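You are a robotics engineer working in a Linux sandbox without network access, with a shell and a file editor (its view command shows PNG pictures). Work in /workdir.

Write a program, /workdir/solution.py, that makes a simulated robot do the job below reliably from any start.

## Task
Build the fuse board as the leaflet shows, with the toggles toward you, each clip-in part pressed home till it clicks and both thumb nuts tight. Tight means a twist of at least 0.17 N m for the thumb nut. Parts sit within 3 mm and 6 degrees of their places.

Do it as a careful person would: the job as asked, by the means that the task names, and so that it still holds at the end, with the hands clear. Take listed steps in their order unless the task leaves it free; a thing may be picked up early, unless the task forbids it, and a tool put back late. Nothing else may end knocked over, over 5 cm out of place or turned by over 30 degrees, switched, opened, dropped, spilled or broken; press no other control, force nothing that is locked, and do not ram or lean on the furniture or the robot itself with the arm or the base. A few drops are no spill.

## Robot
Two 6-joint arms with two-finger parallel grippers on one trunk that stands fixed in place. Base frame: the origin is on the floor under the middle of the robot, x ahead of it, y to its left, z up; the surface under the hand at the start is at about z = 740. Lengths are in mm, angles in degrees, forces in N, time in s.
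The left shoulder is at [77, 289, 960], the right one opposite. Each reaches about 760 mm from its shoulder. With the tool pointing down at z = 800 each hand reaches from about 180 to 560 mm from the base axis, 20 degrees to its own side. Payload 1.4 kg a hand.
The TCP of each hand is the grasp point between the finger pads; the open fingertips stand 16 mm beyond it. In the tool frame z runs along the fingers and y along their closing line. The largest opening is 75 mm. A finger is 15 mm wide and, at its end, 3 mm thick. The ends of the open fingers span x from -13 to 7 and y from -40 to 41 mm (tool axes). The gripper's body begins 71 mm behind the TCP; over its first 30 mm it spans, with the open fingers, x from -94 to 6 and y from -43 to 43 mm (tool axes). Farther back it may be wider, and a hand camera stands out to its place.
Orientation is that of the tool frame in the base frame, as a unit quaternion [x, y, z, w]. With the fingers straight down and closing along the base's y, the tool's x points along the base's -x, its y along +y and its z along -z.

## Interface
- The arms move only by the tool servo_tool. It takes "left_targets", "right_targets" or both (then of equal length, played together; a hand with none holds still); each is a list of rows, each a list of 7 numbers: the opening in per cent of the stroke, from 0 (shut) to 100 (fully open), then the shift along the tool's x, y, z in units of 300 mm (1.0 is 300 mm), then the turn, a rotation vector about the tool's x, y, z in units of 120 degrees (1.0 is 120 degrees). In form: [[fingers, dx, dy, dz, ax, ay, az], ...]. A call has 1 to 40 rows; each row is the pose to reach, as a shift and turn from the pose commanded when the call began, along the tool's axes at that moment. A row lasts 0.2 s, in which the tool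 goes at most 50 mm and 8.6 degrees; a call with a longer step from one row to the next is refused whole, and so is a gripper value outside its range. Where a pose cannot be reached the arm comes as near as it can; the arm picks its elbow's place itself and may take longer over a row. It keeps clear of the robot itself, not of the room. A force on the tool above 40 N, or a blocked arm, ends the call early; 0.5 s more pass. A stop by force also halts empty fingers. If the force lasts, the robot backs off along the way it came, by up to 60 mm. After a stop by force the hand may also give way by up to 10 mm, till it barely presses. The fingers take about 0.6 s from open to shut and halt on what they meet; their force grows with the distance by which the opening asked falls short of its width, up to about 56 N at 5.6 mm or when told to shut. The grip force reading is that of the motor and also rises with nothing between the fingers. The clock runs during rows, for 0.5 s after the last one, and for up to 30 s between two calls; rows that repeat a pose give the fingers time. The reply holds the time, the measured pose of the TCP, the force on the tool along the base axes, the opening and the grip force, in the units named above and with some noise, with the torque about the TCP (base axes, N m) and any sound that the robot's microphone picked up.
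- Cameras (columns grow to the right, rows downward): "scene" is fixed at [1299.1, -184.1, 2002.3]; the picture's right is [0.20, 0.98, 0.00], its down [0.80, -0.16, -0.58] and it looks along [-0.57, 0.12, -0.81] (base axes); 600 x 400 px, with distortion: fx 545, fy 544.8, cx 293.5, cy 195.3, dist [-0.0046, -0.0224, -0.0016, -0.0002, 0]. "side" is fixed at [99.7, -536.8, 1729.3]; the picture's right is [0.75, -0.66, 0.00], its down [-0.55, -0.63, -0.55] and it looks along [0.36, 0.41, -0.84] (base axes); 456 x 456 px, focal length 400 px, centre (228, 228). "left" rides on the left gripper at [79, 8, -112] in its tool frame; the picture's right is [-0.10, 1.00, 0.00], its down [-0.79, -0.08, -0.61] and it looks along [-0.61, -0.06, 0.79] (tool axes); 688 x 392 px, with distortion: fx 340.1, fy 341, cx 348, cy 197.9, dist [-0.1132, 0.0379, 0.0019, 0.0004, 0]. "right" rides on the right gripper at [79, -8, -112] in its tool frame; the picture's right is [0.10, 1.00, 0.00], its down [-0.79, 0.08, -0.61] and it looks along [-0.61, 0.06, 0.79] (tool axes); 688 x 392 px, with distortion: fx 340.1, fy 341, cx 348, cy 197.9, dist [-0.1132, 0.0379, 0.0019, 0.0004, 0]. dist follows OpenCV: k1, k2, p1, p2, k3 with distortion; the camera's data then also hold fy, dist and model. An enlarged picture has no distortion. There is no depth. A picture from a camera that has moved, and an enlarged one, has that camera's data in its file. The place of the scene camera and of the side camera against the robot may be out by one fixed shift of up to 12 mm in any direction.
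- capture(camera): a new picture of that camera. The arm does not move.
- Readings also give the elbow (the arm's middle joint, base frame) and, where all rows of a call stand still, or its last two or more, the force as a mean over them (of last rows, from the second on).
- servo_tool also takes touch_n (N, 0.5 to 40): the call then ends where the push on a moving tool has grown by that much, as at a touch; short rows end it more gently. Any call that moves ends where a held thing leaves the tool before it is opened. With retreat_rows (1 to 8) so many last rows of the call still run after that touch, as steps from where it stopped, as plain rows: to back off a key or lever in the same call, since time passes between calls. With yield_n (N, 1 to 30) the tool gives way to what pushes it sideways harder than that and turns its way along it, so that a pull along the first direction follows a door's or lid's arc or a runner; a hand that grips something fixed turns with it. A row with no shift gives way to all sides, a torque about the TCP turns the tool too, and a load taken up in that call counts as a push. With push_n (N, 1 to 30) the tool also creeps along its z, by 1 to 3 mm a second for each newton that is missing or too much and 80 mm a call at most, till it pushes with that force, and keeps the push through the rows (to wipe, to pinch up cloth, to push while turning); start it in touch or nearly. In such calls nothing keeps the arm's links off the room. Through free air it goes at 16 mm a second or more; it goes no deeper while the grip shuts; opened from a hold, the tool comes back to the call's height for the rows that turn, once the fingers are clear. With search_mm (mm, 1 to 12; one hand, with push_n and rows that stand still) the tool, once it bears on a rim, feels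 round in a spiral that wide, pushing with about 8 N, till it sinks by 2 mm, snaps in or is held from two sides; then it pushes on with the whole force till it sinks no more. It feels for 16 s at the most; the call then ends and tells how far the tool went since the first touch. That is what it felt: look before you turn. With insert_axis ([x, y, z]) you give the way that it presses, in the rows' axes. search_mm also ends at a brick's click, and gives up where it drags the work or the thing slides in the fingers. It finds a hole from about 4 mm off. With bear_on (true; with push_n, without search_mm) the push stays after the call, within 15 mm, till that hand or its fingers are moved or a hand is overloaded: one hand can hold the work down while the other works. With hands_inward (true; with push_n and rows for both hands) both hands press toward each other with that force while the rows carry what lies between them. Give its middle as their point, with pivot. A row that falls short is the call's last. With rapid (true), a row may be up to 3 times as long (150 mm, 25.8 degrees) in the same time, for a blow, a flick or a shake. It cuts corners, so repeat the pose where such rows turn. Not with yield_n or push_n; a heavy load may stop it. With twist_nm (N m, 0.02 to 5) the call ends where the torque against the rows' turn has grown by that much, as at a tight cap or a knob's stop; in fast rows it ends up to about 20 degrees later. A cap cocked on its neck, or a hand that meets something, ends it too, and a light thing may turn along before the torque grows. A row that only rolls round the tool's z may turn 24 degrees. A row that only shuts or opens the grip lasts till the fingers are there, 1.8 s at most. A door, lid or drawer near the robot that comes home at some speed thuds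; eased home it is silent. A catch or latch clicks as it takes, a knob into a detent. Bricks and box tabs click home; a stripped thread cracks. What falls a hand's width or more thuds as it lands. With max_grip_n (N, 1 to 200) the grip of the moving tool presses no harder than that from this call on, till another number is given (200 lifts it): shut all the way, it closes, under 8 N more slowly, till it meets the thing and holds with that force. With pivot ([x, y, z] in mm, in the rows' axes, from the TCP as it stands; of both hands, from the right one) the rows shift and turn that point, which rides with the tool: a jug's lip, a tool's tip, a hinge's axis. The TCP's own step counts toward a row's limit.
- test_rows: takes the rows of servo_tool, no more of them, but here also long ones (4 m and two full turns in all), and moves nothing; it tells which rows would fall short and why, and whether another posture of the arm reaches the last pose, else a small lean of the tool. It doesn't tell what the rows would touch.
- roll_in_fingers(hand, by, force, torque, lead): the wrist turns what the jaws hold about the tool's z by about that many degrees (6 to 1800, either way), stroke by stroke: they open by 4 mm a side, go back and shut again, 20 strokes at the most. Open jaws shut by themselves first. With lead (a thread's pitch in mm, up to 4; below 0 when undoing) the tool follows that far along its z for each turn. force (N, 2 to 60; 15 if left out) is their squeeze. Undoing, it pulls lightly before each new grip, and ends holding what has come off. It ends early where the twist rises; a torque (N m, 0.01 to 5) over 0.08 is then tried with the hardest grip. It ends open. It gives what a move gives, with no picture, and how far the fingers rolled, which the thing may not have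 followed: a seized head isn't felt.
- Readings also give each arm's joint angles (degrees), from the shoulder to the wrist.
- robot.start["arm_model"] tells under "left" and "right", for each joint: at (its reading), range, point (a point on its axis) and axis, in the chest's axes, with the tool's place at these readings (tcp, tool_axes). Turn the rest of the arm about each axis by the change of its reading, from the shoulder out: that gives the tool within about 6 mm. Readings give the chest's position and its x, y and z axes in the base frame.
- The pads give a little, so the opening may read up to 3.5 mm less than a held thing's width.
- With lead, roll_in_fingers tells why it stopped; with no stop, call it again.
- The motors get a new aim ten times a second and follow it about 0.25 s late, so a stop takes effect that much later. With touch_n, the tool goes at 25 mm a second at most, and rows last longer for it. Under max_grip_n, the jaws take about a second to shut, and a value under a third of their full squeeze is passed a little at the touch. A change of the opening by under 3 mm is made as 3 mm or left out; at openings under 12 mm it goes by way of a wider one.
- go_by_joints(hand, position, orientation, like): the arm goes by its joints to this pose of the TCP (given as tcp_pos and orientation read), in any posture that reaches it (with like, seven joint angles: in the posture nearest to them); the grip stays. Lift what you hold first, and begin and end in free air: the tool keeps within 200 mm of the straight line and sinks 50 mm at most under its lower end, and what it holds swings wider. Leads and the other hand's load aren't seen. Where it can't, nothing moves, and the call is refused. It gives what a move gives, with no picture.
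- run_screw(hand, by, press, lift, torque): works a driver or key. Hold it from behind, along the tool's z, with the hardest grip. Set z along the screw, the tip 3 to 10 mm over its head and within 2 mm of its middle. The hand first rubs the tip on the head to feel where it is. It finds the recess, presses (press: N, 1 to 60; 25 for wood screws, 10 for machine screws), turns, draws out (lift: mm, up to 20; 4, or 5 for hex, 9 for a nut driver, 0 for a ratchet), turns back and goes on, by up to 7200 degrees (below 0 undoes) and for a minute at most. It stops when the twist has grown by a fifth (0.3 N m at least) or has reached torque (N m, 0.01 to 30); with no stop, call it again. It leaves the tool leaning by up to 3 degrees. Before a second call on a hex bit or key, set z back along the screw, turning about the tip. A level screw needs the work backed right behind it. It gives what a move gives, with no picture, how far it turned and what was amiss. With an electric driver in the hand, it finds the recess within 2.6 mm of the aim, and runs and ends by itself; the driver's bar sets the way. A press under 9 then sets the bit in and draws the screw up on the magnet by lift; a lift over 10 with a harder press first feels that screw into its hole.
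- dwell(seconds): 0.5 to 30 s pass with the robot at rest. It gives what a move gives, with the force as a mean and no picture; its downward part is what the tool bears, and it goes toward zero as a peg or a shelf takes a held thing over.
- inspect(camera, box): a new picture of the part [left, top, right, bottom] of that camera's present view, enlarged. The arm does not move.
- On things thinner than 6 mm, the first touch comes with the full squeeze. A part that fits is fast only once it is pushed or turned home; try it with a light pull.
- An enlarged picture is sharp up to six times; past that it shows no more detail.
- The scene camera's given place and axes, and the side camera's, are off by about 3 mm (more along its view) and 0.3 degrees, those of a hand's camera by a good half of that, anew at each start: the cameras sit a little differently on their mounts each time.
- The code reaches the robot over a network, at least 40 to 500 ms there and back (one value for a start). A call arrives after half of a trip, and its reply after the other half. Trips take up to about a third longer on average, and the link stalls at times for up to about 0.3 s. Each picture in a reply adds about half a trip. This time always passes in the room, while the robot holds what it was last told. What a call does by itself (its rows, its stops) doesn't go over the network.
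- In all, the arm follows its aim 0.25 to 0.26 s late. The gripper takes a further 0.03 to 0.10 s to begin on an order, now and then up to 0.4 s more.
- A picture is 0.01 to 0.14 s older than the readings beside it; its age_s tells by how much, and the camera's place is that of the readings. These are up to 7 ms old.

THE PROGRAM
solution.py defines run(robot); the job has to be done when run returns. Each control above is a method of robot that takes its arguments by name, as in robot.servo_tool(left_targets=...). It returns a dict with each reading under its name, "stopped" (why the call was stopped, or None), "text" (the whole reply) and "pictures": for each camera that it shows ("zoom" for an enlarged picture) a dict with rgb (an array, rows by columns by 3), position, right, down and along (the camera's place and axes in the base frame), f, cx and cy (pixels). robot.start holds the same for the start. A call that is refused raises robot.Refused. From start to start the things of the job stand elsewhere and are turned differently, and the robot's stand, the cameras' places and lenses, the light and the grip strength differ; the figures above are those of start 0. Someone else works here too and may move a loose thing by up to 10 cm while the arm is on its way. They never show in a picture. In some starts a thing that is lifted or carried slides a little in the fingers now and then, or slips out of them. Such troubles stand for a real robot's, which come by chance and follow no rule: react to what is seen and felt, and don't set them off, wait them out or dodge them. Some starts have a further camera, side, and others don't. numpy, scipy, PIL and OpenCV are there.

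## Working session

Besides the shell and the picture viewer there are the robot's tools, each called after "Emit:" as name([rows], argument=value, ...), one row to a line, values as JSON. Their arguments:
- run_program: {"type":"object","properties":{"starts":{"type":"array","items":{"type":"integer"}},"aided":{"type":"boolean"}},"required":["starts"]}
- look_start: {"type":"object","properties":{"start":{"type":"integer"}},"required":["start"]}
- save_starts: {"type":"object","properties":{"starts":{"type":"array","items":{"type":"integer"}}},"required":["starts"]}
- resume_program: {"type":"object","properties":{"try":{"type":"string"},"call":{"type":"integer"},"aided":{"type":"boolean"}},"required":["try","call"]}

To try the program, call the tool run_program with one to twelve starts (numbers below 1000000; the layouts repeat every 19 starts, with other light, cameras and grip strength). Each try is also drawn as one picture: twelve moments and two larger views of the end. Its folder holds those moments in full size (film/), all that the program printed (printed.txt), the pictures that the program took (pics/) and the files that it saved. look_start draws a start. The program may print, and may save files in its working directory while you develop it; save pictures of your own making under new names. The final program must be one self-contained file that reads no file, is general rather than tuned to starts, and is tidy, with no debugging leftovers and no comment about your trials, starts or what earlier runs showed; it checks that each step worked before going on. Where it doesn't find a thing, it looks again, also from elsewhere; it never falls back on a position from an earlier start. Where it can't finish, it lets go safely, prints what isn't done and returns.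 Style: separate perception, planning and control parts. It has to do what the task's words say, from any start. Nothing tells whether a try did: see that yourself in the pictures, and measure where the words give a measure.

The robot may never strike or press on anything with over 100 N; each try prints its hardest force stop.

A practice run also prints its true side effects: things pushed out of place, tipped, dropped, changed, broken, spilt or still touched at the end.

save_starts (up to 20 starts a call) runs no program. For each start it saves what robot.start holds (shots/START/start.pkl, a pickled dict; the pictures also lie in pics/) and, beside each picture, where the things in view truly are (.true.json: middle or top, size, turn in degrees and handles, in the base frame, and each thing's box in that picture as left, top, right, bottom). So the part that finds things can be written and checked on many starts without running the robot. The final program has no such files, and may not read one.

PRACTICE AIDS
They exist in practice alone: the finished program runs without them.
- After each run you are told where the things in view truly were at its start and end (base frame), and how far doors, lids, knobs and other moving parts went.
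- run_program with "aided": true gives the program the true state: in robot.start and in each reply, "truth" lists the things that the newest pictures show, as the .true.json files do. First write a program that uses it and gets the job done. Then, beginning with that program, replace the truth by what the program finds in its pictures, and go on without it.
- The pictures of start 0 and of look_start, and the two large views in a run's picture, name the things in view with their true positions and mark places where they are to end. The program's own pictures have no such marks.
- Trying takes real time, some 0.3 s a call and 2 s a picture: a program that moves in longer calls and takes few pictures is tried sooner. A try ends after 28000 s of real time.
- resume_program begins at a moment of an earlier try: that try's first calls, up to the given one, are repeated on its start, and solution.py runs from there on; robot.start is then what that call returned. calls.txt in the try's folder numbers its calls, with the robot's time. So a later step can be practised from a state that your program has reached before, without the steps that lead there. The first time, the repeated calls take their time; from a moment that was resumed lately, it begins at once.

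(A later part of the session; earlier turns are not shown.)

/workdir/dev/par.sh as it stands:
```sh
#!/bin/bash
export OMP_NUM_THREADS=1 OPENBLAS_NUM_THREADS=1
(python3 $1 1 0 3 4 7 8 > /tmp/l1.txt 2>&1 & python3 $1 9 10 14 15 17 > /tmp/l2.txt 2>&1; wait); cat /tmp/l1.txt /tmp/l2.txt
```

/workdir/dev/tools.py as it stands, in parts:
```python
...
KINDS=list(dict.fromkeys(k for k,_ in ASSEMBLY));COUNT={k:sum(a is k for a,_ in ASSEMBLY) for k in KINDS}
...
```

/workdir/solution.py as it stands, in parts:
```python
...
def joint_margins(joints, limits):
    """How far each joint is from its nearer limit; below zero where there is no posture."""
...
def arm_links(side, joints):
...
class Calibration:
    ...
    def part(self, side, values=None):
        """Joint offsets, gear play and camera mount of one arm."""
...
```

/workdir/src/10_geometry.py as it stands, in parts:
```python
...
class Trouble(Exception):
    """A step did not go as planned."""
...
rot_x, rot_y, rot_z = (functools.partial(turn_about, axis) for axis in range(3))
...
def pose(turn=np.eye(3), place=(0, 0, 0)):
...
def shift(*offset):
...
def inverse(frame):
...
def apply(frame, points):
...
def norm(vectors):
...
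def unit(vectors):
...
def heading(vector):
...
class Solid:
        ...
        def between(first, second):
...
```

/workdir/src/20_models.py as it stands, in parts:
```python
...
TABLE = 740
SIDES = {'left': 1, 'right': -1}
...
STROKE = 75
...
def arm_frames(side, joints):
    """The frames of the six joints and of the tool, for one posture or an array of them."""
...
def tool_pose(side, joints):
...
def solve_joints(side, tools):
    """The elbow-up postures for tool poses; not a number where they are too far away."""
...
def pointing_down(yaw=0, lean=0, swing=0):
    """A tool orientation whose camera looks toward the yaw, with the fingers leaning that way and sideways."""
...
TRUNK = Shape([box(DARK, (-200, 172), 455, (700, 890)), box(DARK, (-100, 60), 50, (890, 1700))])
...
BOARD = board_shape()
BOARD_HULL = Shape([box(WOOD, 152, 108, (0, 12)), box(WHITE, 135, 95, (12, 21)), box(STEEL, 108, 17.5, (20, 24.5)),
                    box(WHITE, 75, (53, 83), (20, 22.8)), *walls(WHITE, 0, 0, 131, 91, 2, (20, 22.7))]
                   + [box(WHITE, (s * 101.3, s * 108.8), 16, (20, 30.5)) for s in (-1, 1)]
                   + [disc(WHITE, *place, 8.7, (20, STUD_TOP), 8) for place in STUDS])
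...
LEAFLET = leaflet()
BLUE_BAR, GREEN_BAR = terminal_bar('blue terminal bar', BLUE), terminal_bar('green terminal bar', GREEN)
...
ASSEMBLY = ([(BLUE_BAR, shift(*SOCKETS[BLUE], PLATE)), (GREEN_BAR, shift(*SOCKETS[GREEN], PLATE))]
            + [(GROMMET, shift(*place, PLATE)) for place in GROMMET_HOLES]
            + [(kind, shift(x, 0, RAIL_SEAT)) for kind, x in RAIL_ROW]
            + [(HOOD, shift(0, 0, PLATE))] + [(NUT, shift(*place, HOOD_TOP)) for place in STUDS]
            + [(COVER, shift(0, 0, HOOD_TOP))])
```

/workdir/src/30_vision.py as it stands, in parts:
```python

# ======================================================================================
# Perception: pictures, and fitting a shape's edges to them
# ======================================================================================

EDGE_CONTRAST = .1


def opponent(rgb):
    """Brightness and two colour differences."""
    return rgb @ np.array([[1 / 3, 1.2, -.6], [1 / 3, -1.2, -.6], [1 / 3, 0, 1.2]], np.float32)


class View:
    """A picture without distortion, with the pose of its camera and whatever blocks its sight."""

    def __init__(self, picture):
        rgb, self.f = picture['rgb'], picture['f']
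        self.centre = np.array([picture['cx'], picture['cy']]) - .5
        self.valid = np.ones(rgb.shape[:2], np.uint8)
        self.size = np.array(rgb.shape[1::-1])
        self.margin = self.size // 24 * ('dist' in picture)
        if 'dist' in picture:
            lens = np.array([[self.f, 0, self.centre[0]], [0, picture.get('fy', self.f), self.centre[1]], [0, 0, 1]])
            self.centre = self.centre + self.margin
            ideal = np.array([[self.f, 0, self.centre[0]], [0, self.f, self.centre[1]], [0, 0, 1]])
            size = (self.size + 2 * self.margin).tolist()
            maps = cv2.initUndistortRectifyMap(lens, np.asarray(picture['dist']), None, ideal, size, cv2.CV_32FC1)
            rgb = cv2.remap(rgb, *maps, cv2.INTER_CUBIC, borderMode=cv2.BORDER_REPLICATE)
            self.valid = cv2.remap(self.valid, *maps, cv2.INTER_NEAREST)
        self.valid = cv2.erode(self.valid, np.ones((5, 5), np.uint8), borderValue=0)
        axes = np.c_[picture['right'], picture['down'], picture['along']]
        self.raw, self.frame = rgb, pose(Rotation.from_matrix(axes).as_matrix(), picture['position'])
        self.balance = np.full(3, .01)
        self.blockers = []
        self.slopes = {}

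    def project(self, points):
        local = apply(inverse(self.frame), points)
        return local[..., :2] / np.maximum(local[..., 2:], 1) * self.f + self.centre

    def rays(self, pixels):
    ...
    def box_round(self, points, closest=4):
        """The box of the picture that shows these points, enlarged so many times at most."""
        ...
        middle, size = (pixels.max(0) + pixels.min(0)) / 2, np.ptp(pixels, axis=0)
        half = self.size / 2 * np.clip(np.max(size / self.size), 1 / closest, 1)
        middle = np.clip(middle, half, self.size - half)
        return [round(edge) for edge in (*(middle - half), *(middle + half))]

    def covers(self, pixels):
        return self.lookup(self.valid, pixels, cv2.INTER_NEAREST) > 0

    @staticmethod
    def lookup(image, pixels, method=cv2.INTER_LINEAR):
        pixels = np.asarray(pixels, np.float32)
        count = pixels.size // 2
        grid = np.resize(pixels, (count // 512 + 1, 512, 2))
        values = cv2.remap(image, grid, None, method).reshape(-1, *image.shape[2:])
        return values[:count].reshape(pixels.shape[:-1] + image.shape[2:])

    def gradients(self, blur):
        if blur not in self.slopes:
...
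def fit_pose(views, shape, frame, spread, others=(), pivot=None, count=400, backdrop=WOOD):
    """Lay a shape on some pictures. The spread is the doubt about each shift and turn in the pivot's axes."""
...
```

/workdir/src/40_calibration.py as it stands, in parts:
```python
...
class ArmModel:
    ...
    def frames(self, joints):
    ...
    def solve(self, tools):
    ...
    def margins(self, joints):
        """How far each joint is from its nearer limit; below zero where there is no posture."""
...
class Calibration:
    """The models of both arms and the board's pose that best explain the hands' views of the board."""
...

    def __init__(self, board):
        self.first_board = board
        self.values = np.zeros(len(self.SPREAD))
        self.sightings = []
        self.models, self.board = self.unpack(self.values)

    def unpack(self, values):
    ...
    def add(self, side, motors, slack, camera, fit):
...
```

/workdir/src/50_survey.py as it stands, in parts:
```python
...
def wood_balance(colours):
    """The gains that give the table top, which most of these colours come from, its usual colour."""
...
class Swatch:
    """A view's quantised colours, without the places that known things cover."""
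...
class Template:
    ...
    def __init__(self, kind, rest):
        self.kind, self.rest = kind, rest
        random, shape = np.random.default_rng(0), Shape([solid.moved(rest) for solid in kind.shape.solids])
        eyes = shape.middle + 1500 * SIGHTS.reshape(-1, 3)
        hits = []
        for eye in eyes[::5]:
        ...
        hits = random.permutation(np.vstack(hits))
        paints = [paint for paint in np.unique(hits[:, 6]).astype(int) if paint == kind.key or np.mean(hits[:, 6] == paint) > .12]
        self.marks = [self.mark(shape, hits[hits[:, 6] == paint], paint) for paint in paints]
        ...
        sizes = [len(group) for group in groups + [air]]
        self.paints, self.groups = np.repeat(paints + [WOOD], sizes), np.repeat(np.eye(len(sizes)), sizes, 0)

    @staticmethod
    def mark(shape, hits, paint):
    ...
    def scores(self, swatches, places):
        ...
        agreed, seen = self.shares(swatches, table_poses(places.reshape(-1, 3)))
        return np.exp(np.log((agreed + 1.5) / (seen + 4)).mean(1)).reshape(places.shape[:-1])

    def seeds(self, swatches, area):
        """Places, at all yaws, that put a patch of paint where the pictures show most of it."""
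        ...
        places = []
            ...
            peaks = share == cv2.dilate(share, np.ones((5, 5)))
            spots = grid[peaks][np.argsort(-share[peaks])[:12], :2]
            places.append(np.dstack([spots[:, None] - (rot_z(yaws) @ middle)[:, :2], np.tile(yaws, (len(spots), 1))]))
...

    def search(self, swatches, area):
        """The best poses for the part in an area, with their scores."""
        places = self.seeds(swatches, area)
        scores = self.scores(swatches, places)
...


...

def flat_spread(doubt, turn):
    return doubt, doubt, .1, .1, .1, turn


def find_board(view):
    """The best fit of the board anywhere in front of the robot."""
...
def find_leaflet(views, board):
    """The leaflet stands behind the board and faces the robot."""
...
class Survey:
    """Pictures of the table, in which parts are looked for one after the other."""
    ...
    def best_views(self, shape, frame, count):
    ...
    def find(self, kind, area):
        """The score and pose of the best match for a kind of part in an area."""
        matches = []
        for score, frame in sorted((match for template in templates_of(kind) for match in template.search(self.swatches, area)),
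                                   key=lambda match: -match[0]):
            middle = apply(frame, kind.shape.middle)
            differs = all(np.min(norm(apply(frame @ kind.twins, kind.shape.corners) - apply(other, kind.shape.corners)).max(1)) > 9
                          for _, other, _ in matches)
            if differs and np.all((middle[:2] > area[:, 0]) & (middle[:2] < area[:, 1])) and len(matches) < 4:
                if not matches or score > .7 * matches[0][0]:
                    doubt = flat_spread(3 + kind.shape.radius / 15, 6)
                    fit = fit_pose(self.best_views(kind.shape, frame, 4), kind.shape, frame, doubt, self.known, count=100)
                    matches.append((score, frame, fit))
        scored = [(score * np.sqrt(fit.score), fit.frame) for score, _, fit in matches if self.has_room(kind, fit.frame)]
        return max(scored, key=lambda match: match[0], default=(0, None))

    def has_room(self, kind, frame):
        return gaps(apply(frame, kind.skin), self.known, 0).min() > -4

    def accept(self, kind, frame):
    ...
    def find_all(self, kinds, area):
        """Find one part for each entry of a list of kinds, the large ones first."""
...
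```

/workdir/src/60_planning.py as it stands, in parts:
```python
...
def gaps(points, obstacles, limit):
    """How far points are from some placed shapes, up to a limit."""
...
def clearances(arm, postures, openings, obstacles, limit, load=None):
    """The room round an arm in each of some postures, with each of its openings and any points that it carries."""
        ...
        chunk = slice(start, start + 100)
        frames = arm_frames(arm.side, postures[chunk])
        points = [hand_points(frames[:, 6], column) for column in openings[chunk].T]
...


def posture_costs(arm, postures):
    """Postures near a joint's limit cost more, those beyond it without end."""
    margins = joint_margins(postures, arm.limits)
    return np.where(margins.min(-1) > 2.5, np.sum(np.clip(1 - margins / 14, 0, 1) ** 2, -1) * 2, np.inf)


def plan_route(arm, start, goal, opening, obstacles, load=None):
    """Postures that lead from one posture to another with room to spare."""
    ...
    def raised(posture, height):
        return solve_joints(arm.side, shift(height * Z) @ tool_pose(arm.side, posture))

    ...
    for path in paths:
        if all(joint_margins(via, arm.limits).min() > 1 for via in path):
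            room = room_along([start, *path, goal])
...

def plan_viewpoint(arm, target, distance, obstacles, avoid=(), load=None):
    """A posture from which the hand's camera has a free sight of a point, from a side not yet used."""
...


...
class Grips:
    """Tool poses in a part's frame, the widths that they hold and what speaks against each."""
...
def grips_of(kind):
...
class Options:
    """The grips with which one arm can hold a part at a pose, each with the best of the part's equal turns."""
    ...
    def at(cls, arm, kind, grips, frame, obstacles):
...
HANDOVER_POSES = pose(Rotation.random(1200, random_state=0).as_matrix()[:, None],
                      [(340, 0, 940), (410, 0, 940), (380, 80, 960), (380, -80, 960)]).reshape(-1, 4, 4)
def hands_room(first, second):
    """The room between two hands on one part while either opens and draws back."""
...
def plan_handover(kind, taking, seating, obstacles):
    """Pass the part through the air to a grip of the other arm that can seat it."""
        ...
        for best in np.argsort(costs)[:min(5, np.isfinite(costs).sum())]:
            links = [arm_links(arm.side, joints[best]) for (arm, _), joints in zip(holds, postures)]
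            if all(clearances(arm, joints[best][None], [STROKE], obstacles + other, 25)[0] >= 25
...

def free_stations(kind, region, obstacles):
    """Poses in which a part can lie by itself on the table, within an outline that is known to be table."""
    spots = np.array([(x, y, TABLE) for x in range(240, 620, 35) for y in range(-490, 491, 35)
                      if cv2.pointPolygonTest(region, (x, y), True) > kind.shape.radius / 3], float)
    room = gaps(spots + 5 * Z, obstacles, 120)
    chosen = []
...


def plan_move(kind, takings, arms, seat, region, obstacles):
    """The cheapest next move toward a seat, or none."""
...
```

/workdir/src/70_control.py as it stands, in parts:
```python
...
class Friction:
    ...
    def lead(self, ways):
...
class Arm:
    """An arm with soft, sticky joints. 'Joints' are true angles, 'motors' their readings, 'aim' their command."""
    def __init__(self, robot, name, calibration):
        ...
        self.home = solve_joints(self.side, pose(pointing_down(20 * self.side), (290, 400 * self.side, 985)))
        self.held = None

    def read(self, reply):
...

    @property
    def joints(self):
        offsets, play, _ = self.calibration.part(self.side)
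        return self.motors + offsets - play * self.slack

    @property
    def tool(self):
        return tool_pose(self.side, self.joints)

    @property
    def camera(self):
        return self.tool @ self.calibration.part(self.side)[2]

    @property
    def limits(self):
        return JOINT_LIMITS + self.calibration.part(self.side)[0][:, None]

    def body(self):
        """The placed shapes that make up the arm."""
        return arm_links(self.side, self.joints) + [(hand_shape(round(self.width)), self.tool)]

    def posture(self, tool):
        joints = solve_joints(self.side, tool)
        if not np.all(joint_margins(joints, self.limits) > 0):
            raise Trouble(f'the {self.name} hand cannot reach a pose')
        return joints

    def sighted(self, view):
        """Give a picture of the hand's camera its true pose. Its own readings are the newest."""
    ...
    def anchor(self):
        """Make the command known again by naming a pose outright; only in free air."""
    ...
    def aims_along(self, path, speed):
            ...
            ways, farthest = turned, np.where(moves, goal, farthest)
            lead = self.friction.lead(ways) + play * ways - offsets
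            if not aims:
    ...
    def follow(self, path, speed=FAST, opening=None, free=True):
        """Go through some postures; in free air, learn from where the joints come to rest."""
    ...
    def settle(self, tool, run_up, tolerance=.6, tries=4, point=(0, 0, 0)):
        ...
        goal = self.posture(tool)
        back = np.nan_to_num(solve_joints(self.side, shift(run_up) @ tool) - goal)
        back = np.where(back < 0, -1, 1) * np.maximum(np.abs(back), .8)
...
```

View /workdir/dev/a.png

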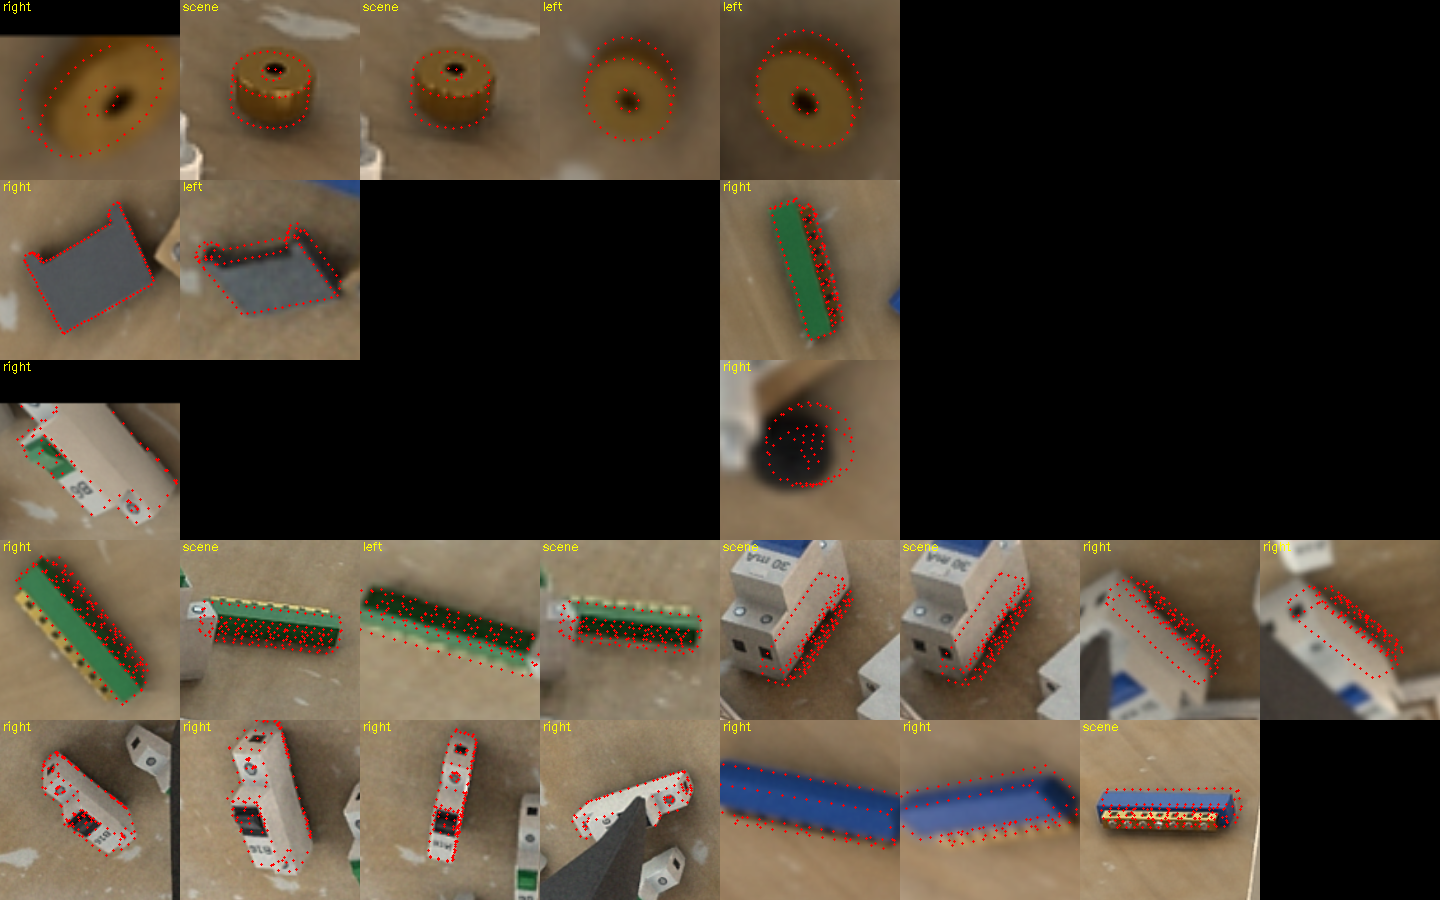

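```bash
cd /workdir && python3 - <<'EOF'
p='src/50_survey.py';s=open(p).read()
s=s.replace("np.mean(hits[:, 6] == paint) > .12]","np.mean(hits[:, 6] == paint) > .06]")
s=s.replace('''np.repeat(np.eye(len(sizes)), sizes, 0)
''','''np.repeat(np.eye(len(sizes)), sizes, 0)
        self.unseen_shares = np.array([.5 if np.mean(hits[:, 6] == paint) < .3 else .2 for paint in paints] + [.5])
''')
s=s.replace("np.log((agreed + 1.5) / (seen + 4))","np.log((agreed + 4 * self.unseen_shares) / (seen + 4))")
s=s.replace("def seeds(self, swatches, area):","def seeds(self, swatches, area, known):").replace("def search(self, swatches, area):","def search(self, swatches, area, known):").replace("self.seeds(swatches, area)","self.seeds(swatches, area, known)").replace("template.search(self.swatches, area)","template.search(self.swatches, area, self.known)")
s=s.replace("            spots = grid[peaks]","            peaks[peaks] = gaps(grid[peaks] * [1, 1, 0] + (TABLE + 8) * Z, known, 1) > 0\n            spots = grid[peaks]")
s=s.replace("""        return gaps(apply(frame, kind.skin), self.known, 0).min() > -4""","""        room = gaps(apply(frame, np.vstack([kind.hull.middle, kind.skin])), self.known, 1)
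        return room[0] > 0 and room.min() > -5""")
a=s.index("        matches = []\n        for score, frame in sorted(");b=s.index("        scored = [")
s=s[:a]+'''        matches = []
        for score, frame in sorted((match for template in templates_of(kind) for match in template.search(self.swatches, area, self.known)),
                                   key=lambda match: -match[0]):
            middle = apply(frame, kind.shape.middle)[:2]
            differs = all(distance_between(kind, frame, other) > 9 for _, other, _ in matches)
            if differs and np.all((middle > area[:, 0]) & (middle < area[:, 1])) and self.has_room(kind, frame):
                if not matches or (score > .7 * matches[0][0] and len(matches) < 4):
                    doubt = flat_spread(3 + kind.shape.radius / 15, 6)
                    fit = fit_pose(self.best_views(kind.shape, frame, 4), kind.shape, frame, doubt, self.known, count=100)
                    matches.append((score, frame, fit))
'''+s[b:]
s=s.replace('''def flat_spread(''','''def distance_between(kind, first, second):
    """How far a part's corners go from one pose to another, or to one that looks the same."""
    return norm(apply(first @ kind.twins, kind.hull.corners) - apply(second, kind.hull.corners)).max(1).min()


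def flat_spread(''')
open(p,'w').write(s)
EOF
FP=1 NOSIDE=1 dev/par.sh dev/det.py
```

```text
1 [263. -68.] -91 1s hoho 74/f0 resw 51/f19 blsw 51/f20 pubr 68/f15 orbr 71/f13 grbr 66/f15 yebr 60/f11 grba 56/f0 blba 51/f0 blbr 64/56/f16 grgr 75/69/60/f27 thnu 76/67/f32 enst 60(6)/56/f17 clco 57/f0 19s
0 [187. -23.] -85 1s hoho 61/f0 resw 56/f17 blsw 63/f16 pubr 73/f25 orbr 71/f28 grbr 69/f26 yebr 74/f26 grba 69/f0 blba 56/f0 blbr 61/57/f28 grgr 61/61/55/f17 thnu 76/66/f22 enst 72/68/f18 clco 52/f0 17s
3 [240. -66.] -83 1s hoho 58/f0 resw 54/f15 blsw 56/f15 pubr 65/f9 orbr 69/f19 grbr 62/f12 yebr 55/f17 grba 56/f0 blba 45/f0 blbr 65/59/f17 grgr 79/73/59/f0 thnu 85/70/f24 enst 63/51/f12 clco 57/f0 17s
4 [ 236. -105.] -89 1s hoho 57/f0 resw 57/f19 blsw 65/f19 pubr 55/f15 orbr 70/f17 grbr 70/f19 yebr 55/f19 grba 45/f3 blba NONE/f29 blbr 52/57/f23 grgr 75/53/47/f15 thnu 71/70/f0 enst 65/52(6)/f0 clco 60/f0 22s
7 [254. -49.] -92 1s hoho 61/f0 resw 69/f22 blsw 67/f23 pubr 68/f25 orbr 64/f26 grbr 68/f25 yebr 41(6)/f23 grba 51/f6 blba 47/f0 blbr 61/35(25!!!)/f24 grgr 67/64/61/f0 thnu 79/71/f25 enst 65/57/f25 clco 65/f25 21s
8 [253. -69.] -90 1s hoho 56/f0 resw 67/f20 blsw 54/f20 pubr 66/f17 orbr 68/f17 grbr 59/f16 yebr 58/f15 grba 64/f8 blba 43/f13 blbr 65/58/f21 grgr 68/64/59/f48 thnu 82/61/f26 enst 58/71/f28 clco 54/f0 16s
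9 [ 262. -119.] -90 1s hoho 57/f0 resw 51/f16 blsw 75/f16 pubr 70/f17 orbr 77/f16 grbr 65/f19 yebr 66/f14 grba 57/f14 blba 56/f6 blbr 64/61/f0 grgr 58/55/55/f20 thnu 75/73/f27 enst 70/55(6)/f30 clco 55/f0 17s
10 [260. -68.] -90 1s hoho 59(5)/f0 resw 59/f21 blsw 64(6)/f23 pubr 63/f22 orbr 60/f22 grbr 49(5)/f22 yebr 61(5)/f22 grba 36(11!!!)/f18 blba 59/f15 blbr 52/43/f23 grgr 76/57/53/f34 thnu 70/68/f33 enst 69/58/f0 clco 58/f30 24s
14 [182.  -2.] -90 1s hoho 62/f0 resw 66/f16 blsw 55/f0 pubr 64/f24 orbr 70/f23 grbr 70/f23 yebr 59/f23 grba 54/f0 blba 34(5)/f0 blbr 57/57/f15 grgr 58/58/55/f20 thnu 76/65/f20 enst 69/47(6)/f0 clco 60/f0 18s
15 [188. -26.] -94 1s hoho 71/f0 resw 64/f18 blsw 73/f17 pubr 63/f19 orbr 65/f18 grbr 63/f19 yebr 62/f29 grba 58/f0 blba 50/f0 blbr 62/60/f17 grgr 65/61/61/f23 thnu 73/70/f0 enst 72/57/f20 clco 60/f0 19s
17 [218. -31.] -92 1s hoho 54/f0 resw 63/f15 blsw 63/f15 pubr 62/f15 orbr 72/f23 grbr 65/f19 yebr 62/f17 grba 60/f0 blba 45/f0 blbr 57/57/f13 grgr 62/56/53/f15 thnu 79/78/f0 enst 74/64/f15 clco 70/f0 22s
```

```bash
cd /workdir
python3 - <<'EOF'
import re
p='src/60_planning.py';s=open(p).read()
s=s.replace("arm_frames(arm.side, postures[chunk])","arm.model.frames(postures[chunk])")
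s=s.replace("joint_margins(postures, arm.limits)","arm.model.margins(postures)").replace("joint_margins(via, arm.limits)","arm.model.margins(via)")
s=s.replace("solve_joints(arm.side, shift(height * Z) @ tool_pose(arm.side, posture))","arm.model.solve(shift(height * Z) @ arm.model.tool(posture))")
s=s.replace("solve_joints(arm.side, ","arm.model.solve(")
s=s.replace("arm_links(arm.side, joints[best])","arm.model.body(joints[best], STROKE)[:-1]")
s=s.replace('''def free_stations(kind, region, obstacles):
    """Poses in which a part can lie by itself on the table, within an outline that is known to be table."""
    spots = np.array([(x, y, TABLE) for x in range(240, 620, 35) for y in range(-490, 491, 35)
                      if cv2.pointPolygonTest(region, (x, y), True) > kind.shape.radius / 3], float)
''','''def free_stations(kind, area, obstacles):
    """Poses in which a part can lie by itself in an area of the table."""
    (near, _), (right, left) = area + np.array([1, -1]) * (kind.shape.radius * .8 + 10)
    spots = np.array([(x, y, TABLE) for x in np.arange(max(near, 240), 620, 35) for y in np.arange(right, left, 35)])
    spots = spots[norm(np.abs(spots[:, :2]) - (60, 300)) < 560]
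''').replace("seat, region, obstacles","seat, area, obstacles").replace("free_stations(kind, region,","free_stations(kind, area,")
s=s.replace('''def plan_viewpoint(''','''def plan_approach(arm, tool, opening, obstacles, length):
    """The pose from which open fingers best come to a grip: back along the tool, straight above, or between."""
    ways = unit(np.linspace(-tool[:3, 2], Z, 4))
    starts = pose(tool[:3, :3], tool[:3, 3] + np.linspace(.15, 1, 6)[:, None, None] * length * ways)
    postures = arm.model.solve(starts)
    costs = posture_costs(arm, postures).max(0) + np.arange(len(ways)) * .1
    for way in np.nonzero(np.isfinite(costs))[0]:
        room = clearances(arm, postures[:, way], [opening], obstacles, 12)
        costs[way] += 3 * (1 - min(room.min(), 6) / 6) ** 2 + (1 - room[-1] / 12) ** 2 if room.min() > 0 else 20
    if not np.isfinite(costs).any():
        raise Trouble(f'the {arm.name} hand has no way to its grip')
    return starts[-1, costs.argmin()]


def plan_viewpoint(''')
open(p,'w').write(s)

p='src/70_control.py';s=open(p).read()
a=s.index("    @property\n    def joints");b=s.index("    def sighted")
s=s[:a]+'''    @property
    def model(self):
        return self.calibration.models[self.side]

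    @property
    def joints(self):
        return self.model.joints(self.motors, self.slack)

    @property
    def tool(self):
        return self.model.tool(self.joints)

    @property
    def camera(self):
        return self.tool @ self.model.mount

    def body(self):
        return self.model.body(self.joints, self.width)

    def posture(self, tool):
        joints = self.model.solve(tool)
        if self.model.margins(joints).min() <= 0:
            raise Trouble(f'the {self.name} hand cannot reach a pose')
        return joints

'''+s[b:]
s=s.replace("offsets, play, _ = self.calibration.part(self.side)\n        aims","aims").replace("self.friction.lead(ways) + play * ways - offsets","self.friction.lead(ways) + self.model.play * ways - self.model.offsets")
s=s.replace("solve_joints(self.side, shift(run_up) @ tool)","self.model.solve(shift(run_up) @ tool)")
open(p,'w').write(s)

open('src/75_eyes.py','w').write('''

# ======================================================================================
# Control: the cameras
# ======================================================================================

TABLE_SPOTS = np.array([(x, y, TABLE) for x in np.linspace(240, 700, 20) for y in np.linspace(-480, 480, 41)])


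def cube_round(point, radius):
    return point + radius * np.vstack([np.eye(3), -np.eye(3)])


class Cameras:
    """Takes pictures and gives each its true pose, its colour balance and what of the robot hides its sight."""

    def __init__(self, robot, arms):
        self.robot, self.arms = robot, {arm.name: arm for arm in arms}
        self.wide = {name: View(picture) for name, picture in robot.start['pictures'].items()}
        self.fixed = [name for name in self.wide if name not in self.arms]
        self.corrections = {name: np.eye(4) for name in self.fixed}
        self.balances = {name: wood_balance(view.colours(TABLE_SPOTS)) for name, view in self.wide.items()}

    def take(self, name, points=None, closest=4):
        """A picture, enlarged round some points if they are given."""
        wide, arm = self.wide[name], self.arms.get(name)
        if arm:
            wide.frame = arm.camera
        box = None if points is None else wide.box_round(points, closest)
        if box is None or box[2] - box[0] > .85 * wide.size[0]:
            view = View(self.robot.capture(camera=name)['pictures'][name])
        else:
            view = View(self.robot.inspect(camera=name, box=box)['pictures']['zoom'])
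        view.camera, view.balance = name, self.balances[name]
        if arm:
            arm.sighted(view)
        else:
            view.frame = self.corrections[name] @ view.frame
        view.blockers += [thing for other in self.arms.values() if other is not arm for thing in other.body()]
        return view

    def rebalance(self, views, known):
        """Set each camera's colour balance by the table top in its pictures."""
        for name in {view.camera for view in views}:
            own = [view for view in views if view.camera == name]
            colours = np.vstack([view.colours(TABLE_SPOTS[Swatch(view, known).at(TABLE_SPOTS) != UNSEEN]) for view in own])
            self.balances[name][:] = wood_balance(colours)
            for view in own:
                view.slopes.clear()
''')
p='src/30_vision.py';s=open(p).read()
s=s.replace('''    @staticmethod
    def lookup(''','''    def colours(self, points):
        pixels = self.project(points)
        return self.lookup(self.raw, pixels[self.covers(pixels)])

    @staticmethod
    def lookup(''')
s=s.replace("        self.balance = np.full(3, .01)\n","        self.camera, self.balance = None, np.full(3, .01)\n")
open(p,'w').write(s)
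EOF
cat > src/80_job.py <<'EOF'


# ======================================================================================
# The scene: what is known about the things on the table, and how it is kept true
# ======================================================================================

# Bearing from the shoulder, distance from it, height, yaw and lean of a hand that looks over its half of the table.
LOOKOUTS = ((25, 250, 1040, 0, 8), (-5, 260, 1080, 0, 14), (-35, 280, 1080, 0, 14),
            (-10, 330, 960, 70, -10), (10, 330, 960, -70, -10), (-20, 400, 1030, 30, 14))
GOOD_FIT = .38


@dataclass(eq=False)
class Part:
    kind: Kind
    frame: np.ndarray
    seated: bool = False

    @property
    def middle(self):
        return apply(self.frame, self.kind.shape.middle)

    @property
    def corners(self):
        return apply(self.frame, self.kind.hull.corners)


class Scene:
    def __init__(self, robot):
        self.calibration = Calibration(pose(rot_z(-90), (480, 0, TABLE)))
        self.arms = [Arm(robot, name, self.calibration) for name in SIDES]
        self.cameras = Cameras(robot, self.arms)
        self.leaflet = self.board @ shift(0, 170, 0)
        self.parts = []

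    @property
    def board(self):
        return self.calibration.board

    @property
    def area(self):
        """The part of the bench round the board where things can lie."""
        return self.board[:2, 3:] + [[-300, 400], [-600, 600]]

    def other(self, arm):
        return self.arms[arm is self.arms[0]]

    def placed(self, without):
        for arm in self.arms:
            if arm.held:
                arm.held.frame = arm.tool @ inverse(arm.hold)
        return [part for part in self.parts if part is not without]

    def obstacles(self, without=None):
        return ([(BOARD_HULL, self.board), (LEAFLET.hull, self.leaflet), (TRUNK, np.eye(4))]
                + [(part.kind.hull, part.frame) for part in self.placed(without)])

    def scenery(self, without=None):
        return [(BOARD, self.board), (LEAFLET.shape, self.leaflet)] + [(part.kind.shape, part.frame) for part in self.placed(without)]

    def travel(self, arm, posture, opening=None):
        load = arm.held and apply(inverse(arm.hold), arm.held.kind.skin)
        obstacles = self.obstacles(arm.held) + self.other(arm).body()
        arm.follow(plan_route(arm, arm.joints, posture, max(arm.width, opening or 0), obstacles, load), opening=opening)

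    def park(self, arm):
        if np.abs(arm.joints - arm.home).max() > 8:
            self.travel(arm, arm.home)

    def sight_board(self, arm, view, doubt):
        """Fit the board in a hand's picture and let that improve the calibration."""
        fit = fit_pose([view], BOARD, self.board, doubt * np.array([9, 9, 9, 2.5, 2.5, 2.5]), pivot=view.frame)
        fit = fit_pose([view], BOARD, fit.frame, (3, 3, 3, 1, 1, 1), pivot=fit.frame, count=600)
        if fit.score > .4 and fit.points > 150:
            self.calibration.add(arm.side, arm.motors, arm.slack, view.frame, fit)
            return True
        return False

    def calibrate(self):
        for arm in self.arms:
            arm.anchor()
            self.park(arm)
        fit = find_board(self.cameras.take('scene', cube_round(np.array([480, 0, TABLE]), 330)))
        self.calibration.restart(pose(rot_z(heading(fit.frame[:3, 0])), (*fit.frame[:2, 3], TABLE)))
        self.leaflet = self.board @ shift(0, 170, 0)
        for arm in self.arms:
            eyes, seen = [], 0
            while seen < 6 and len(eyes) < 10:
                target = self.board[:3, 3] + 20 * Z
                self.travel(arm, plan_viewpoint(arm, target, max(220, 340 - 30 * seen), self.obstacles(), eyes))
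                view = self.cameras.take(arm.name)
                eyes.append(view.frame[:3, 3])
                seen += self.sight_board(arm, view, max(.25, 1 / (1 + seen)))
            self.park(arm)
        for name in self.cameras.fixed:
            view = self.cameras.take(name, apply(self.board, BOARD.corners))
            fit = fit_pose([view], BOARD, self.board, (8, 8, 8, .3, .3, .3), pivot=view.frame)
            if fit.score > GOOD_FIT:
                self.cameras.corrections[name] = self.board @ inverse(fit.frame)

    def overview(self):
        """Pictures of the whole table from the fixed cameras and from both hands."""
        views = []
        for name in self.cameras.fixed:
            for x, y in itertools.product((-115, 175), (-400, 0, 400)):
                tile = self.board[:3, 3] + (x, y, 0) + list(itertools.product((-170, 170), (-230, 230), (0, 70)))
                views.append(self.cameras.take(name, tile, 6))
        for arm in self.arms:
            for bearing, distance, height, yaw, lean in LOOKOUTS:
                place = (60, 300 * arm.side, height) + rot_z(bearing * arm.side) @ X * distance
                posture = arm.model.solve(pose(pointing_down((bearing + yaw) * arm.side, lean), place))
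                if arm.model.margins(posture).min() > 1:
                    self.travel(arm, posture)
                    views.append(self.cameras.take(arm.name))
            self.park(arm)
        return views

    def take_stock(self):
        views = self.overview()
        known = [(BOARD_HULL, self.board), (TRUNK, np.eye(4))]
        self.cameras.rebalance(views, known)
        survey = Survey(views, known)
        self.leaflet = find_leaflet(survey.best_views(LEAFLET.shape, self.board @ shift(0, 225, 0), 5), self.board)
        survey.accept(LEAFLET, self.leaflet)
        self.parts = [Part(kind, frame) for kind, frame, _ in survey.find_all([kind for kind, _ in ASSEMBLY], self.area)]
EOF
python3 - <<'EOF'
p='/workdir/src/40_calibration.py';s=open(p).read()
s=s.replace('''    def __init__(self, board):
        self.first_board''','''    def __init__(self, board):
        self.restart(board)

    def restart(self, board):
        self.first_board''')
open(p,'w').write(s)
p='/workdir/src/70_control.py';s=open(p).read()
s=s.replace("        self.held = None\n","        self.held, self.hold = None, None       # a part, and the tool's pose in its frame\n")
open(p,'w').write(s)
EOF
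cat > dev/plan.py <<'EOF'
exec(open('/workdir/dev/tools.py').read())
KN={k.name:k for k in KINDS+[LEAFLET]}
class FA:
    def __init__(s,name,model): s.name=name;s.side=SIDES[name];s.model=model;s.home=solve_joints(s.side,pose(pointing_down(20*s.side),(290,400*s.side,985)));s.joints=s.home;s.opening=75
def world(s):
    L=pickle.load(open(f'dev/data/{s}.pkl','rb'));_,B,vals=L[-1];C=Calibration(B);models,_=C.unpack(vals)
    F=[(KN[n],T) for n,T in pickle.load(open(f'dev/data/found{s}.pkl','rb'))]
    return [FA(n,models[SIDES[n]]) for n in SIDES],B,F[0][1],[Part(k,T) for k,T in F[1:]]
if __name__=='__main__':
  for s in map(int,sys.argv[1:]):
    arms,B,LF,parts=world(s);area=B[:2,3:]+[[-300,400],[-600,600]];t0=time.time();txt=[]
    obs=lambda w:[(BOARD_HULL,B),(LEAFLET.hull,LF),(TRUNK,np.eye(4))]+[(p.kind.hull,p.frame) for p in parts if p is not w]
    for kind,seat in ASSEMBLY:
        seat=B@seat;line=kind.name[:2]+kind.name.split()[-1][:2]+':';cands=[p for p in parts if p.kind is kind and not p.seated]
        if not cands: txt.append(line+'absent');continue
        held=None
        for it in range(4):
            ms=[]
            for p in cands:
                tk=[held] if held else [Options.at(a,kind,grips_of(kind),p.frame,obs(p)) for a in arms]
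                m=plan_move(kind,tk,arms,seat,area,obs(p))
                if m: ms.append((m.cost,m,p))
            if not ms: line+='FAIL(%d,%d)'%tuple(cands[0].middle[:2])+('nogrip' if not any(len(t.frames) for t in tk) else '');p=cands[0];break
            c,m,p=min(ms,key=lambda m:m[0]);cands=[p];line+='%s%s%.0f'%(m.arm.name[0].upper(),m.action.split()[-1][0],c);p.frame=m.goal;held=None
            if m.action=='seat': break
            if m.action=='hand over':
                g=m.second_grip;held=Options(arms[m.arm is arms[0]],Grips(g.tools[None],np.array([g.widths]),np.array([g.costs])),m.goal[None],np.array([[g.costs]]))
        p.frame=seat;p.seated=True;txt.append(line)
    print(s,' '.join(txt),'%.0fs'%(time.time()-t0),flush=True)
EOF
timeout 570 dev/par.sh dev/plan.py
```

```text
1 blba:FAIL(297,-307) grba:FAIL(377,-340) grgr:Rs3 grgr:Ls3 grgr:Ls3 enst:Rd9Ls4 resw:Rd5Ls1 blsw:Rd4Ls1 grbr:Rs2 orbr:Rs2 blbr:Rs1 blbr:Rd3Rs1 pubr:Rs1 yebr:Rd3Rs1 enst:Rd9Rs4 hoho:Ls3 thnu:Ls2 thnu:Rs3 clco:Rs3 52s
0 blba:FAIL(271,-299) grba:Lo6Rs2 grgr:Ls2 grgr:Ls3 grgr:Ls3 enst:FAIL(600,-249) resw:Rd4Ls0 blsw:Rs2 grbr:Rs2 orbr:Rs2 blbr:Rs2 blbr:Rs2 pubr:Rs2 yebr:Rs1 enst:Rs5 hoho:Ls3 thnu:Ls2 thnu:Rs3 clco:Ls1 42s
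3 blba:FAIL(556,-188) grba:FAIL(351,-437) grgr:Ls3 grgr:Ls3 grgr:Ls3 enst:Ld6Ls3 resw:FAIL(776,-393)nogrip blsw:Rd4Rs2 grbr:Rs2 orbr:Rs2 blbr:Rd3Rs2 blbr:Rd3Rs1 pubr:Rs1 yebr:Rd3Rs1 enst:Rs4 hoho:FAIL(666,326)nogrip thnu:Ls2 thnu:Ls3 clco:Ls2 43s
4 blba:absent grba:FAIL(313,-429) grgr:Ls2 grgr:Rs3 grgr:Ls3 enst:Ld6Ls3 resw:Rd6Rs2 blsw:Rd3Ls1 grbr:Rs2 orbr:Rs2 blbr:Rs1 blbr:Rs1 pubr:Rs1 yebr:Rd3Rs1 enst:FAIL(628,-48)nogrip hoho:Ls3 thnu:Rs2 thnu:Ld5Rs3 clco:Ls2 39s
7 blba:FAIL(255,-185) grba:FAIL(268,-380) grgr:Ls2 grgr:Ls3 grgr:Ls3 enst:Rd6Ls0 resw:Ls0 blsw:Rd5Rs2 grbr:Rs3 orbr:Rs2 blbr:Rs2 blbr:Rd3Rs2 pubr:Rs2 yebr:Rd4Rs2 enst:FAIL(720,-30)nogrip hoho:FAIL(773,391)nogrip thnu:Ls2 thnu:Rs3 clco:Ls1 39s
8 blba:FAIL(677,-182) grba:FAIL(533,-294) grgr:Ls2 grgr:Ls3 grgr:Ls3 enst:Ld6Ls4 resw:Rd4Rs2 blsw:Rd6Rs2 grbr:Rs4 orbr:Rs2 blbr:Rs2 blbr:Rs2 pubr:Rd3Rs1 yebr:Rd3Rs1 enst:FAIL(659,76)nogrip hoho:Ls2 thnu:Ls2 thnu:Ls3 clco:Rs1 40s
9 blba:FAIL(325,45) grba:FAIL(399,-331) grgr:Ls3 grgr:Ls3 grgr:FAIL(681,76)nogrip enst:FAIL(292,-88)nogrip resw:FAIL(792,-389)nogrip blsw:Rs3 grbr:Rs3 orbr:Rs2 blbr:Rd3Rs2 blbr:Rd4Rs2 pubr:Rs2 yebr:Rd3Rs2 enst:Rd10Rs4 hoho:FAIL(768,413)nogrip thnu:Ls2 thnu:Ls3 clco:Ls2 39s
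10 blba:FAIL(304,-128) grba:FAIL(302,-538) grgr:Rs2 grgr:Ls3 grgr:Rs3 enst:FAIL(591,-438) resw:Rd6Rs2 blsw:FAIL(732,-564)nogrip grbr:Rs1 orbr:Rs1 blbr:Rs1 blbr:Rs1 pubr:Rs1 yebr:Rd3Rs1 enst:Rd9Rs4 hoho:Ls3 thnu:Ls2 thnu:Rs3 clco:Rs1 34s
14 blba:FAIL(798,-372)nogrip grba:FAIL(386,-293) grgr:Ls3 grgr:Ls3 grgr:Ls3 enst:Rd8Ls6 resw:Rd4Rs2 blsw:Rd5Rs3 grbr:Rs2 orbr:Rs1 blbr:Rs1 blbr:Rd2Rs1 pubr:Rs1 yebr:Rs4 enst:Rs5 hoho:Ls2 thnu:Ls2 thnu:Rs2 clco:Ls2 41s
15 blba:FAIL(330,-146) grba:FAIL(785,-428)nogrip grgr:Ls3 grgr:Ls3 grgr:Ld4Rs2 enst:Rd7Ls4 resw:Rd4Rs2 blsw:Rs2 grbr:Rs2 orbr:Rs1 blbr:Rs1 blbr:Rd3Rs1 pubr:Rs1 yebr:Rs4 enst:Rd7Rs4 hoho:Ls3 thnu:Ls2 thnu:Rs2 clco:Ls1 55s
17 blba:FAIL(481,-456) grba:FAIL(548,-210) grgr:Ls2 grgr:Ls2 grgr:FAIL(645,-16)nogrip enst:FAIL(315,-95) resw:FAIL(753,-282)nogrip blsw:Rs2 grbr:Rs2 orbr:Rs2 blbr:Rs2 blbr:Rs2 pubr:Rs2 yebr:Rd3Rs2 enst:Rs4 hoho:Ls3 thnu:Ls2 thnu:Ls3 clco:Ls1 31s
```

```bash
cd /workdir && cat > /tmp/h.py <<'EOF'
exec(open('/workdir/dev/plan.py').read().split("if __name__")[0])
arms,B,LF,parts=world(1);kind=BLUE_BAR;p=[p for p in parts if p.kind is kind][0];seat=B@ASSEMBLY[0][1]
obs=[(BOARD_HULL,B),(LEAFLET.hull,LF),(TRUNK,np.eye(4))]+[(q.kind.hull,q.frame) for q in parts if q is not p]
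G=grips_of(kind);print(len(G.costs))
tk=Options.at(arms[1],kind,G,p.frame,obs);se=Options.at(arms[0],kind,G,seat,obs);print(len(tk.frames),len(se.frames))
for o in (tk,se):
    i=np.argsort(o.grips.costs)[::len(o.frames)//12]
    for j in i: t=o.grips.tools[j];print(t[:3,3],t[:3,2],t[:3,0],o.grips.widths[j],'%.1f'%o.grips.costs[j])
    print()
rng=np.random.default_rng(0);R=[]
for _ in range(300):
    a,b=rng.integers(len(tk.frames)),rng.integers(len(se.frames));r=hands_room(tk.grips[a],se.grips[b])
    if r>4:
        fr=HANDOVER_POSES@shift(-kind.shape.middle);c=posture_costs(arms[1],arms[1].model.solve(fr@tk.grips[a].tools))+posture_costs(arms[0],arms[0].model.solve(fr@se.grips[b].tools))
        print('%.0f'%r,np.isfinite(c).sum(),'%.1f %.1f'%(tk.grips.costs[a],se.grips.costs[b]),end=' | ')
EOF
python3 /tmp/h.py
```

```text
7628
106 158
[ -1.  -15.   11.8] [0. 1. 0.] [-1.  0.  0.] 23.6 0.9
[-1.36 14.95 11.8 ] [ 0.26 -0.97  0.  ] [0.97 0.26 0.  ] 23.6 1.0
[-10.2  -14.95  11.8 ] [-0.26  0.97  0.  ] [-0.97 -0.26  0.  ] 23.6 1.1
[-12.57 -12.    11.8 ] [0. 1. 0.] [-1.  0.  0.] 23.6 1.2
[-0.18 12.05 11.8 ] [ 0.13 -0.99  0.  ] [0.99 0.13 0.  ] 23.6 1.4
[ 20.97 -14.79  11.8 ] [0.13 0.99 0.  ] [-0.99  0.13  0.  ] 23.6 1.5
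[-22.13  12.    11.8 ] [ 0. -1.  0.] [1. 0. 0.] 23.6 1.6
[22.95 12.05 11.8 ] [ 0.13 -0.99  0.  ] [0.99 0.13 0.  ] 23.6 1.7
[-20.97  11.79  11.8 ] [-0.13 -0.99  0.  ] [ 0.99 -0.13  0.  ] 23.6 2.0
[-24.13 -12.    11.8 ] [0. 1. 0.] [-1.  0.  0.] 23.6 2.3
[-23.32  15.05  11.8 ] [ 0.13 -0.99  0.  ] [0.99 0.13 0.  ] 23.6 2.5
[33.34 11.95 11.8 ] [ 0.26 -0.97  0.  ] [0.97 0.26 0.  ] 23.6 2.7
[-33.7  15.   11.8] [ 0. -1.  0.] [1. 0. 0.] 23.6 3.2
[ 31.4  -11.43  11.8 ] [0.26 0.97 0.  ] [-0.97  0.26  0.  ] 23.6 3.8

[ 1.  0. 26.] [ 0.  0. -1.] [1. 0. 0.] 14.0 1.0
[-13.52   0.    26.05] [ 0.13  0.   -0.99] [0.99 0.   0.13] 14.0 1.3
[-11.97   0.    25.95] [-0.26  0.   -0.97] [-0.97  0.    0.26] 14.0 1.7
[24.5   0.   25.79] [ 0.13  0.   -0.99] [-0.99  0.   -0.13] 14.0 1.8
[-3.3   0.   22.43] [ 0.26  0.   -0.97] [-0.97  0.   -0.26] 14.0 2.0
[-17.7    0.    24.93] [ 0.38  0.   -0.92] [-0.92  0.   -0.38] 14.0 2.1
[-25.67   0.    23.  ] [ 0.  0. -1.] [1. 0. 0.] 14.0 2.2
[28.83  0.   22.79] [-0.13  0.   -0.99] [ 0.99  0.   -0.13] 14.0 2.3
[-23.37   0.    22.43] [-0.26  0.   -0.97] [ 0.97  0.   -0.26] 14.0 2.5
[41.  0. 26.] [ 0.  0. -1.] [1. 0. 0.] 14.0 2.9
[-41.   0.  23.] [ 0.  0. -1.] [-1.  0. -0.] 14.0 3.1
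[37.83  0.   25.79] [ 0.13  0.   -0.99] [-0.99  0.   -0.13] 14.0 3.6
[36.7   0.   25.43] [ 0.26  0.   -0.97] [-0.97  0.   -0.26] 14.0 4.0

13 275 1.1 3.3 | 13 246 1.5 2.9 | 13 82 3.2 2.4 | 4 66 1.9 1.4 | 13 100 1.5 1.3 | 10 48 2.5 2.3 | 5 229 1.1 2.4 | 10 257 2.5 3.1 | 13 250 2.3 3.7 | 13 74 1.7 4.0 | 4 55 1.6 2.6 | 9 237 1.0 2.4 | 7 47 2.7 3.1 | 13 115 1.7 2.5 | 4 240 3.8 1.8 | 13 61 3.0 2.4 | 13 71 3.0 1.0 | 13 68 3.5 1.9 | 10 252 2.0 2.4 | 13 238 1.0 3.3 | 10 245 1.1 2.6 | 8 102 3.5 3.3 | 13 40 2.5 2.2 | 13 203 1.5 2.4 | 5 193 1.5 2.4 | 13 265 3.3 2.3 | 13 250 2.4 2.6 | 12 257 1.3 3.6 | 13 72 2.2 2.4 | 8 243 1.6 3.1 | 9 57 3.3 2.0 | 13 235 1.3 2.1 | 4 249 1.6 3.1 | 12 37 1.1 3.6 | 13 72 3.2 1.3 | 10 257 1.7 3.6 | 8 278 2.3 2.4 | 10 262 1.6 1.4 | 6 112 1.1 1.4 | 13 249 2.3 3.4 | 13 101 3.3 2.8 | 9 39 2.5 1.1 | 13 236 3.3 2.3 | 13 215 1.3 2.4 | 12 235 2.7 3.9 | 13 115 1.0 3.4 | 8 74 1.3 1.0 | 13 60 0.9 4.0 | 9 264 1.3 3.1 | 13 108 2.0 3.6 | 8 258 1.3 1.5 | 8 252 2.3 2.4 | 13 60 2.5 1.5 | 9 251 2.6 4.0 | 13 54 3.2 2.5 | 13 70 3.8 1.9 | 10 252 1.5 3.1 | 13 66 3.5 1.7 | 13 284 3.3 3.0 | 9 238 1.0 2.4 | 13 77 3.8 3.6 | 9 113 1.6 2.4 | 
```

```bash
cd /workdir && cat >> /tmp/h.py <<'EOF'
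print();hr=hands_room;RR=[]
def hands_room(a,b):
    r=hr(a,b);RR.append(r);return r
cl=clearances;CC=[]
def clearances(*a,**k):
    r=cl(*a,**k);CC.append(r[0]);return r
t=time.time();print(plan_handover(kind,tk,se,obs),time.time()-t);print(np.sort(RR)[::20],np.array(CC)[:40])
EOF
python3 /tmp/h.py | tail -n 4
```

```text
13 275 1.1 3.3 | 13 246 1.5 2.9 | 13 82 3.2 2.4 | 4 66 1.9 1.4 | 13 100 1.5 1.3 | 10 48 2.5 2.3 | 5 229 1.1 2.4 | 10 257 2.5 3.1 | 13 250 2.3 3.7 | 13 74 1.7 4.0 | 4 55 1.6 2.6 | 9 237 1.0 2.4 | 7 47 2.7 3.1 | 13 115 1.7 2.5 | 4 240 3.8 1.8 | 13 61 3.0 2.4 | 13 71 3.0 1.0 | 13 68 3.5 1.9 | 10 252 2.0 2.4 | 13 238 1.0 3.3 | 10 245 1.1 2.6 | 8 102 3.5 3.3 | 13 40 2.5 2.2 | 13 203 1.5 2.4 | 5 193 1.5 2.4 | 13 265 3.3 2.3 | 13 250 2.4 2.6 | 12 257 1.3 3.6 | 13 72 2.2 2.4 | 8 243 1.6 3.1 | 9 57 3.3 2.0 | 13 235 1.3 2.1 | 4 249 1.6 3.1 | 12 37 1.1 3.6 | 13 72 3.2 1.3 | 10 257 1.7 3.6 | 8 278 2.3 2.4 | 10 262 1.6 1.4 | 6 112 1.1 1.4 | 13 249 2.3 3.4 | 13 101 3.3 2.8 | 9 39 2.5 1.1 | 13 236 3.3 2.3 | 13 215 1.3 2.4 | 12 235 2.7 3.9 | 13 115 1.0 3.4 | 8 74 1.3 1.0 | 13 60 0.9 4.0 | 9 264 1.3 3.1 | 13 108 2.0 3.6 | 8 258 1.3 1.5 | 8 252 2.3 2.4 | 13 60 2.5 1.5 | 9 251 2.6 4.0 | 13 54 3.2 2.5 | 13 70 3.8 1.9 | 10 252 1.5 3.1 | 13 66 3.5 1.7 | 13 284 3.3 3.0 | 9 238 1.0 2.4 | 13 77 3.8 3.6 | 9 113 1.6 2.4 | 
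None 3.3073010444641113
[-2.98  0.98  2.61  3.74  5.11  5.91  6.78  7.57  8.02  8.41  9.16  9.85 10.46 11.47 13.   13.   13.   13.   13.   13.  ] [ 9.31 11.64 11.12 11.84  8.52 12.03 18.04 16.79  8.38 11.1  12.66  9.82  8.53  9.09 13.37 13.37  9.09  8.53 11.93 13.56  8.89 10.85 11.3  10.38 12.68  9.59 10.59 10.11 10.49 10.75  9.47  9.2  10.1
 14.07 10.55 11.85  9.27 12.48  8.75 11.29]
```

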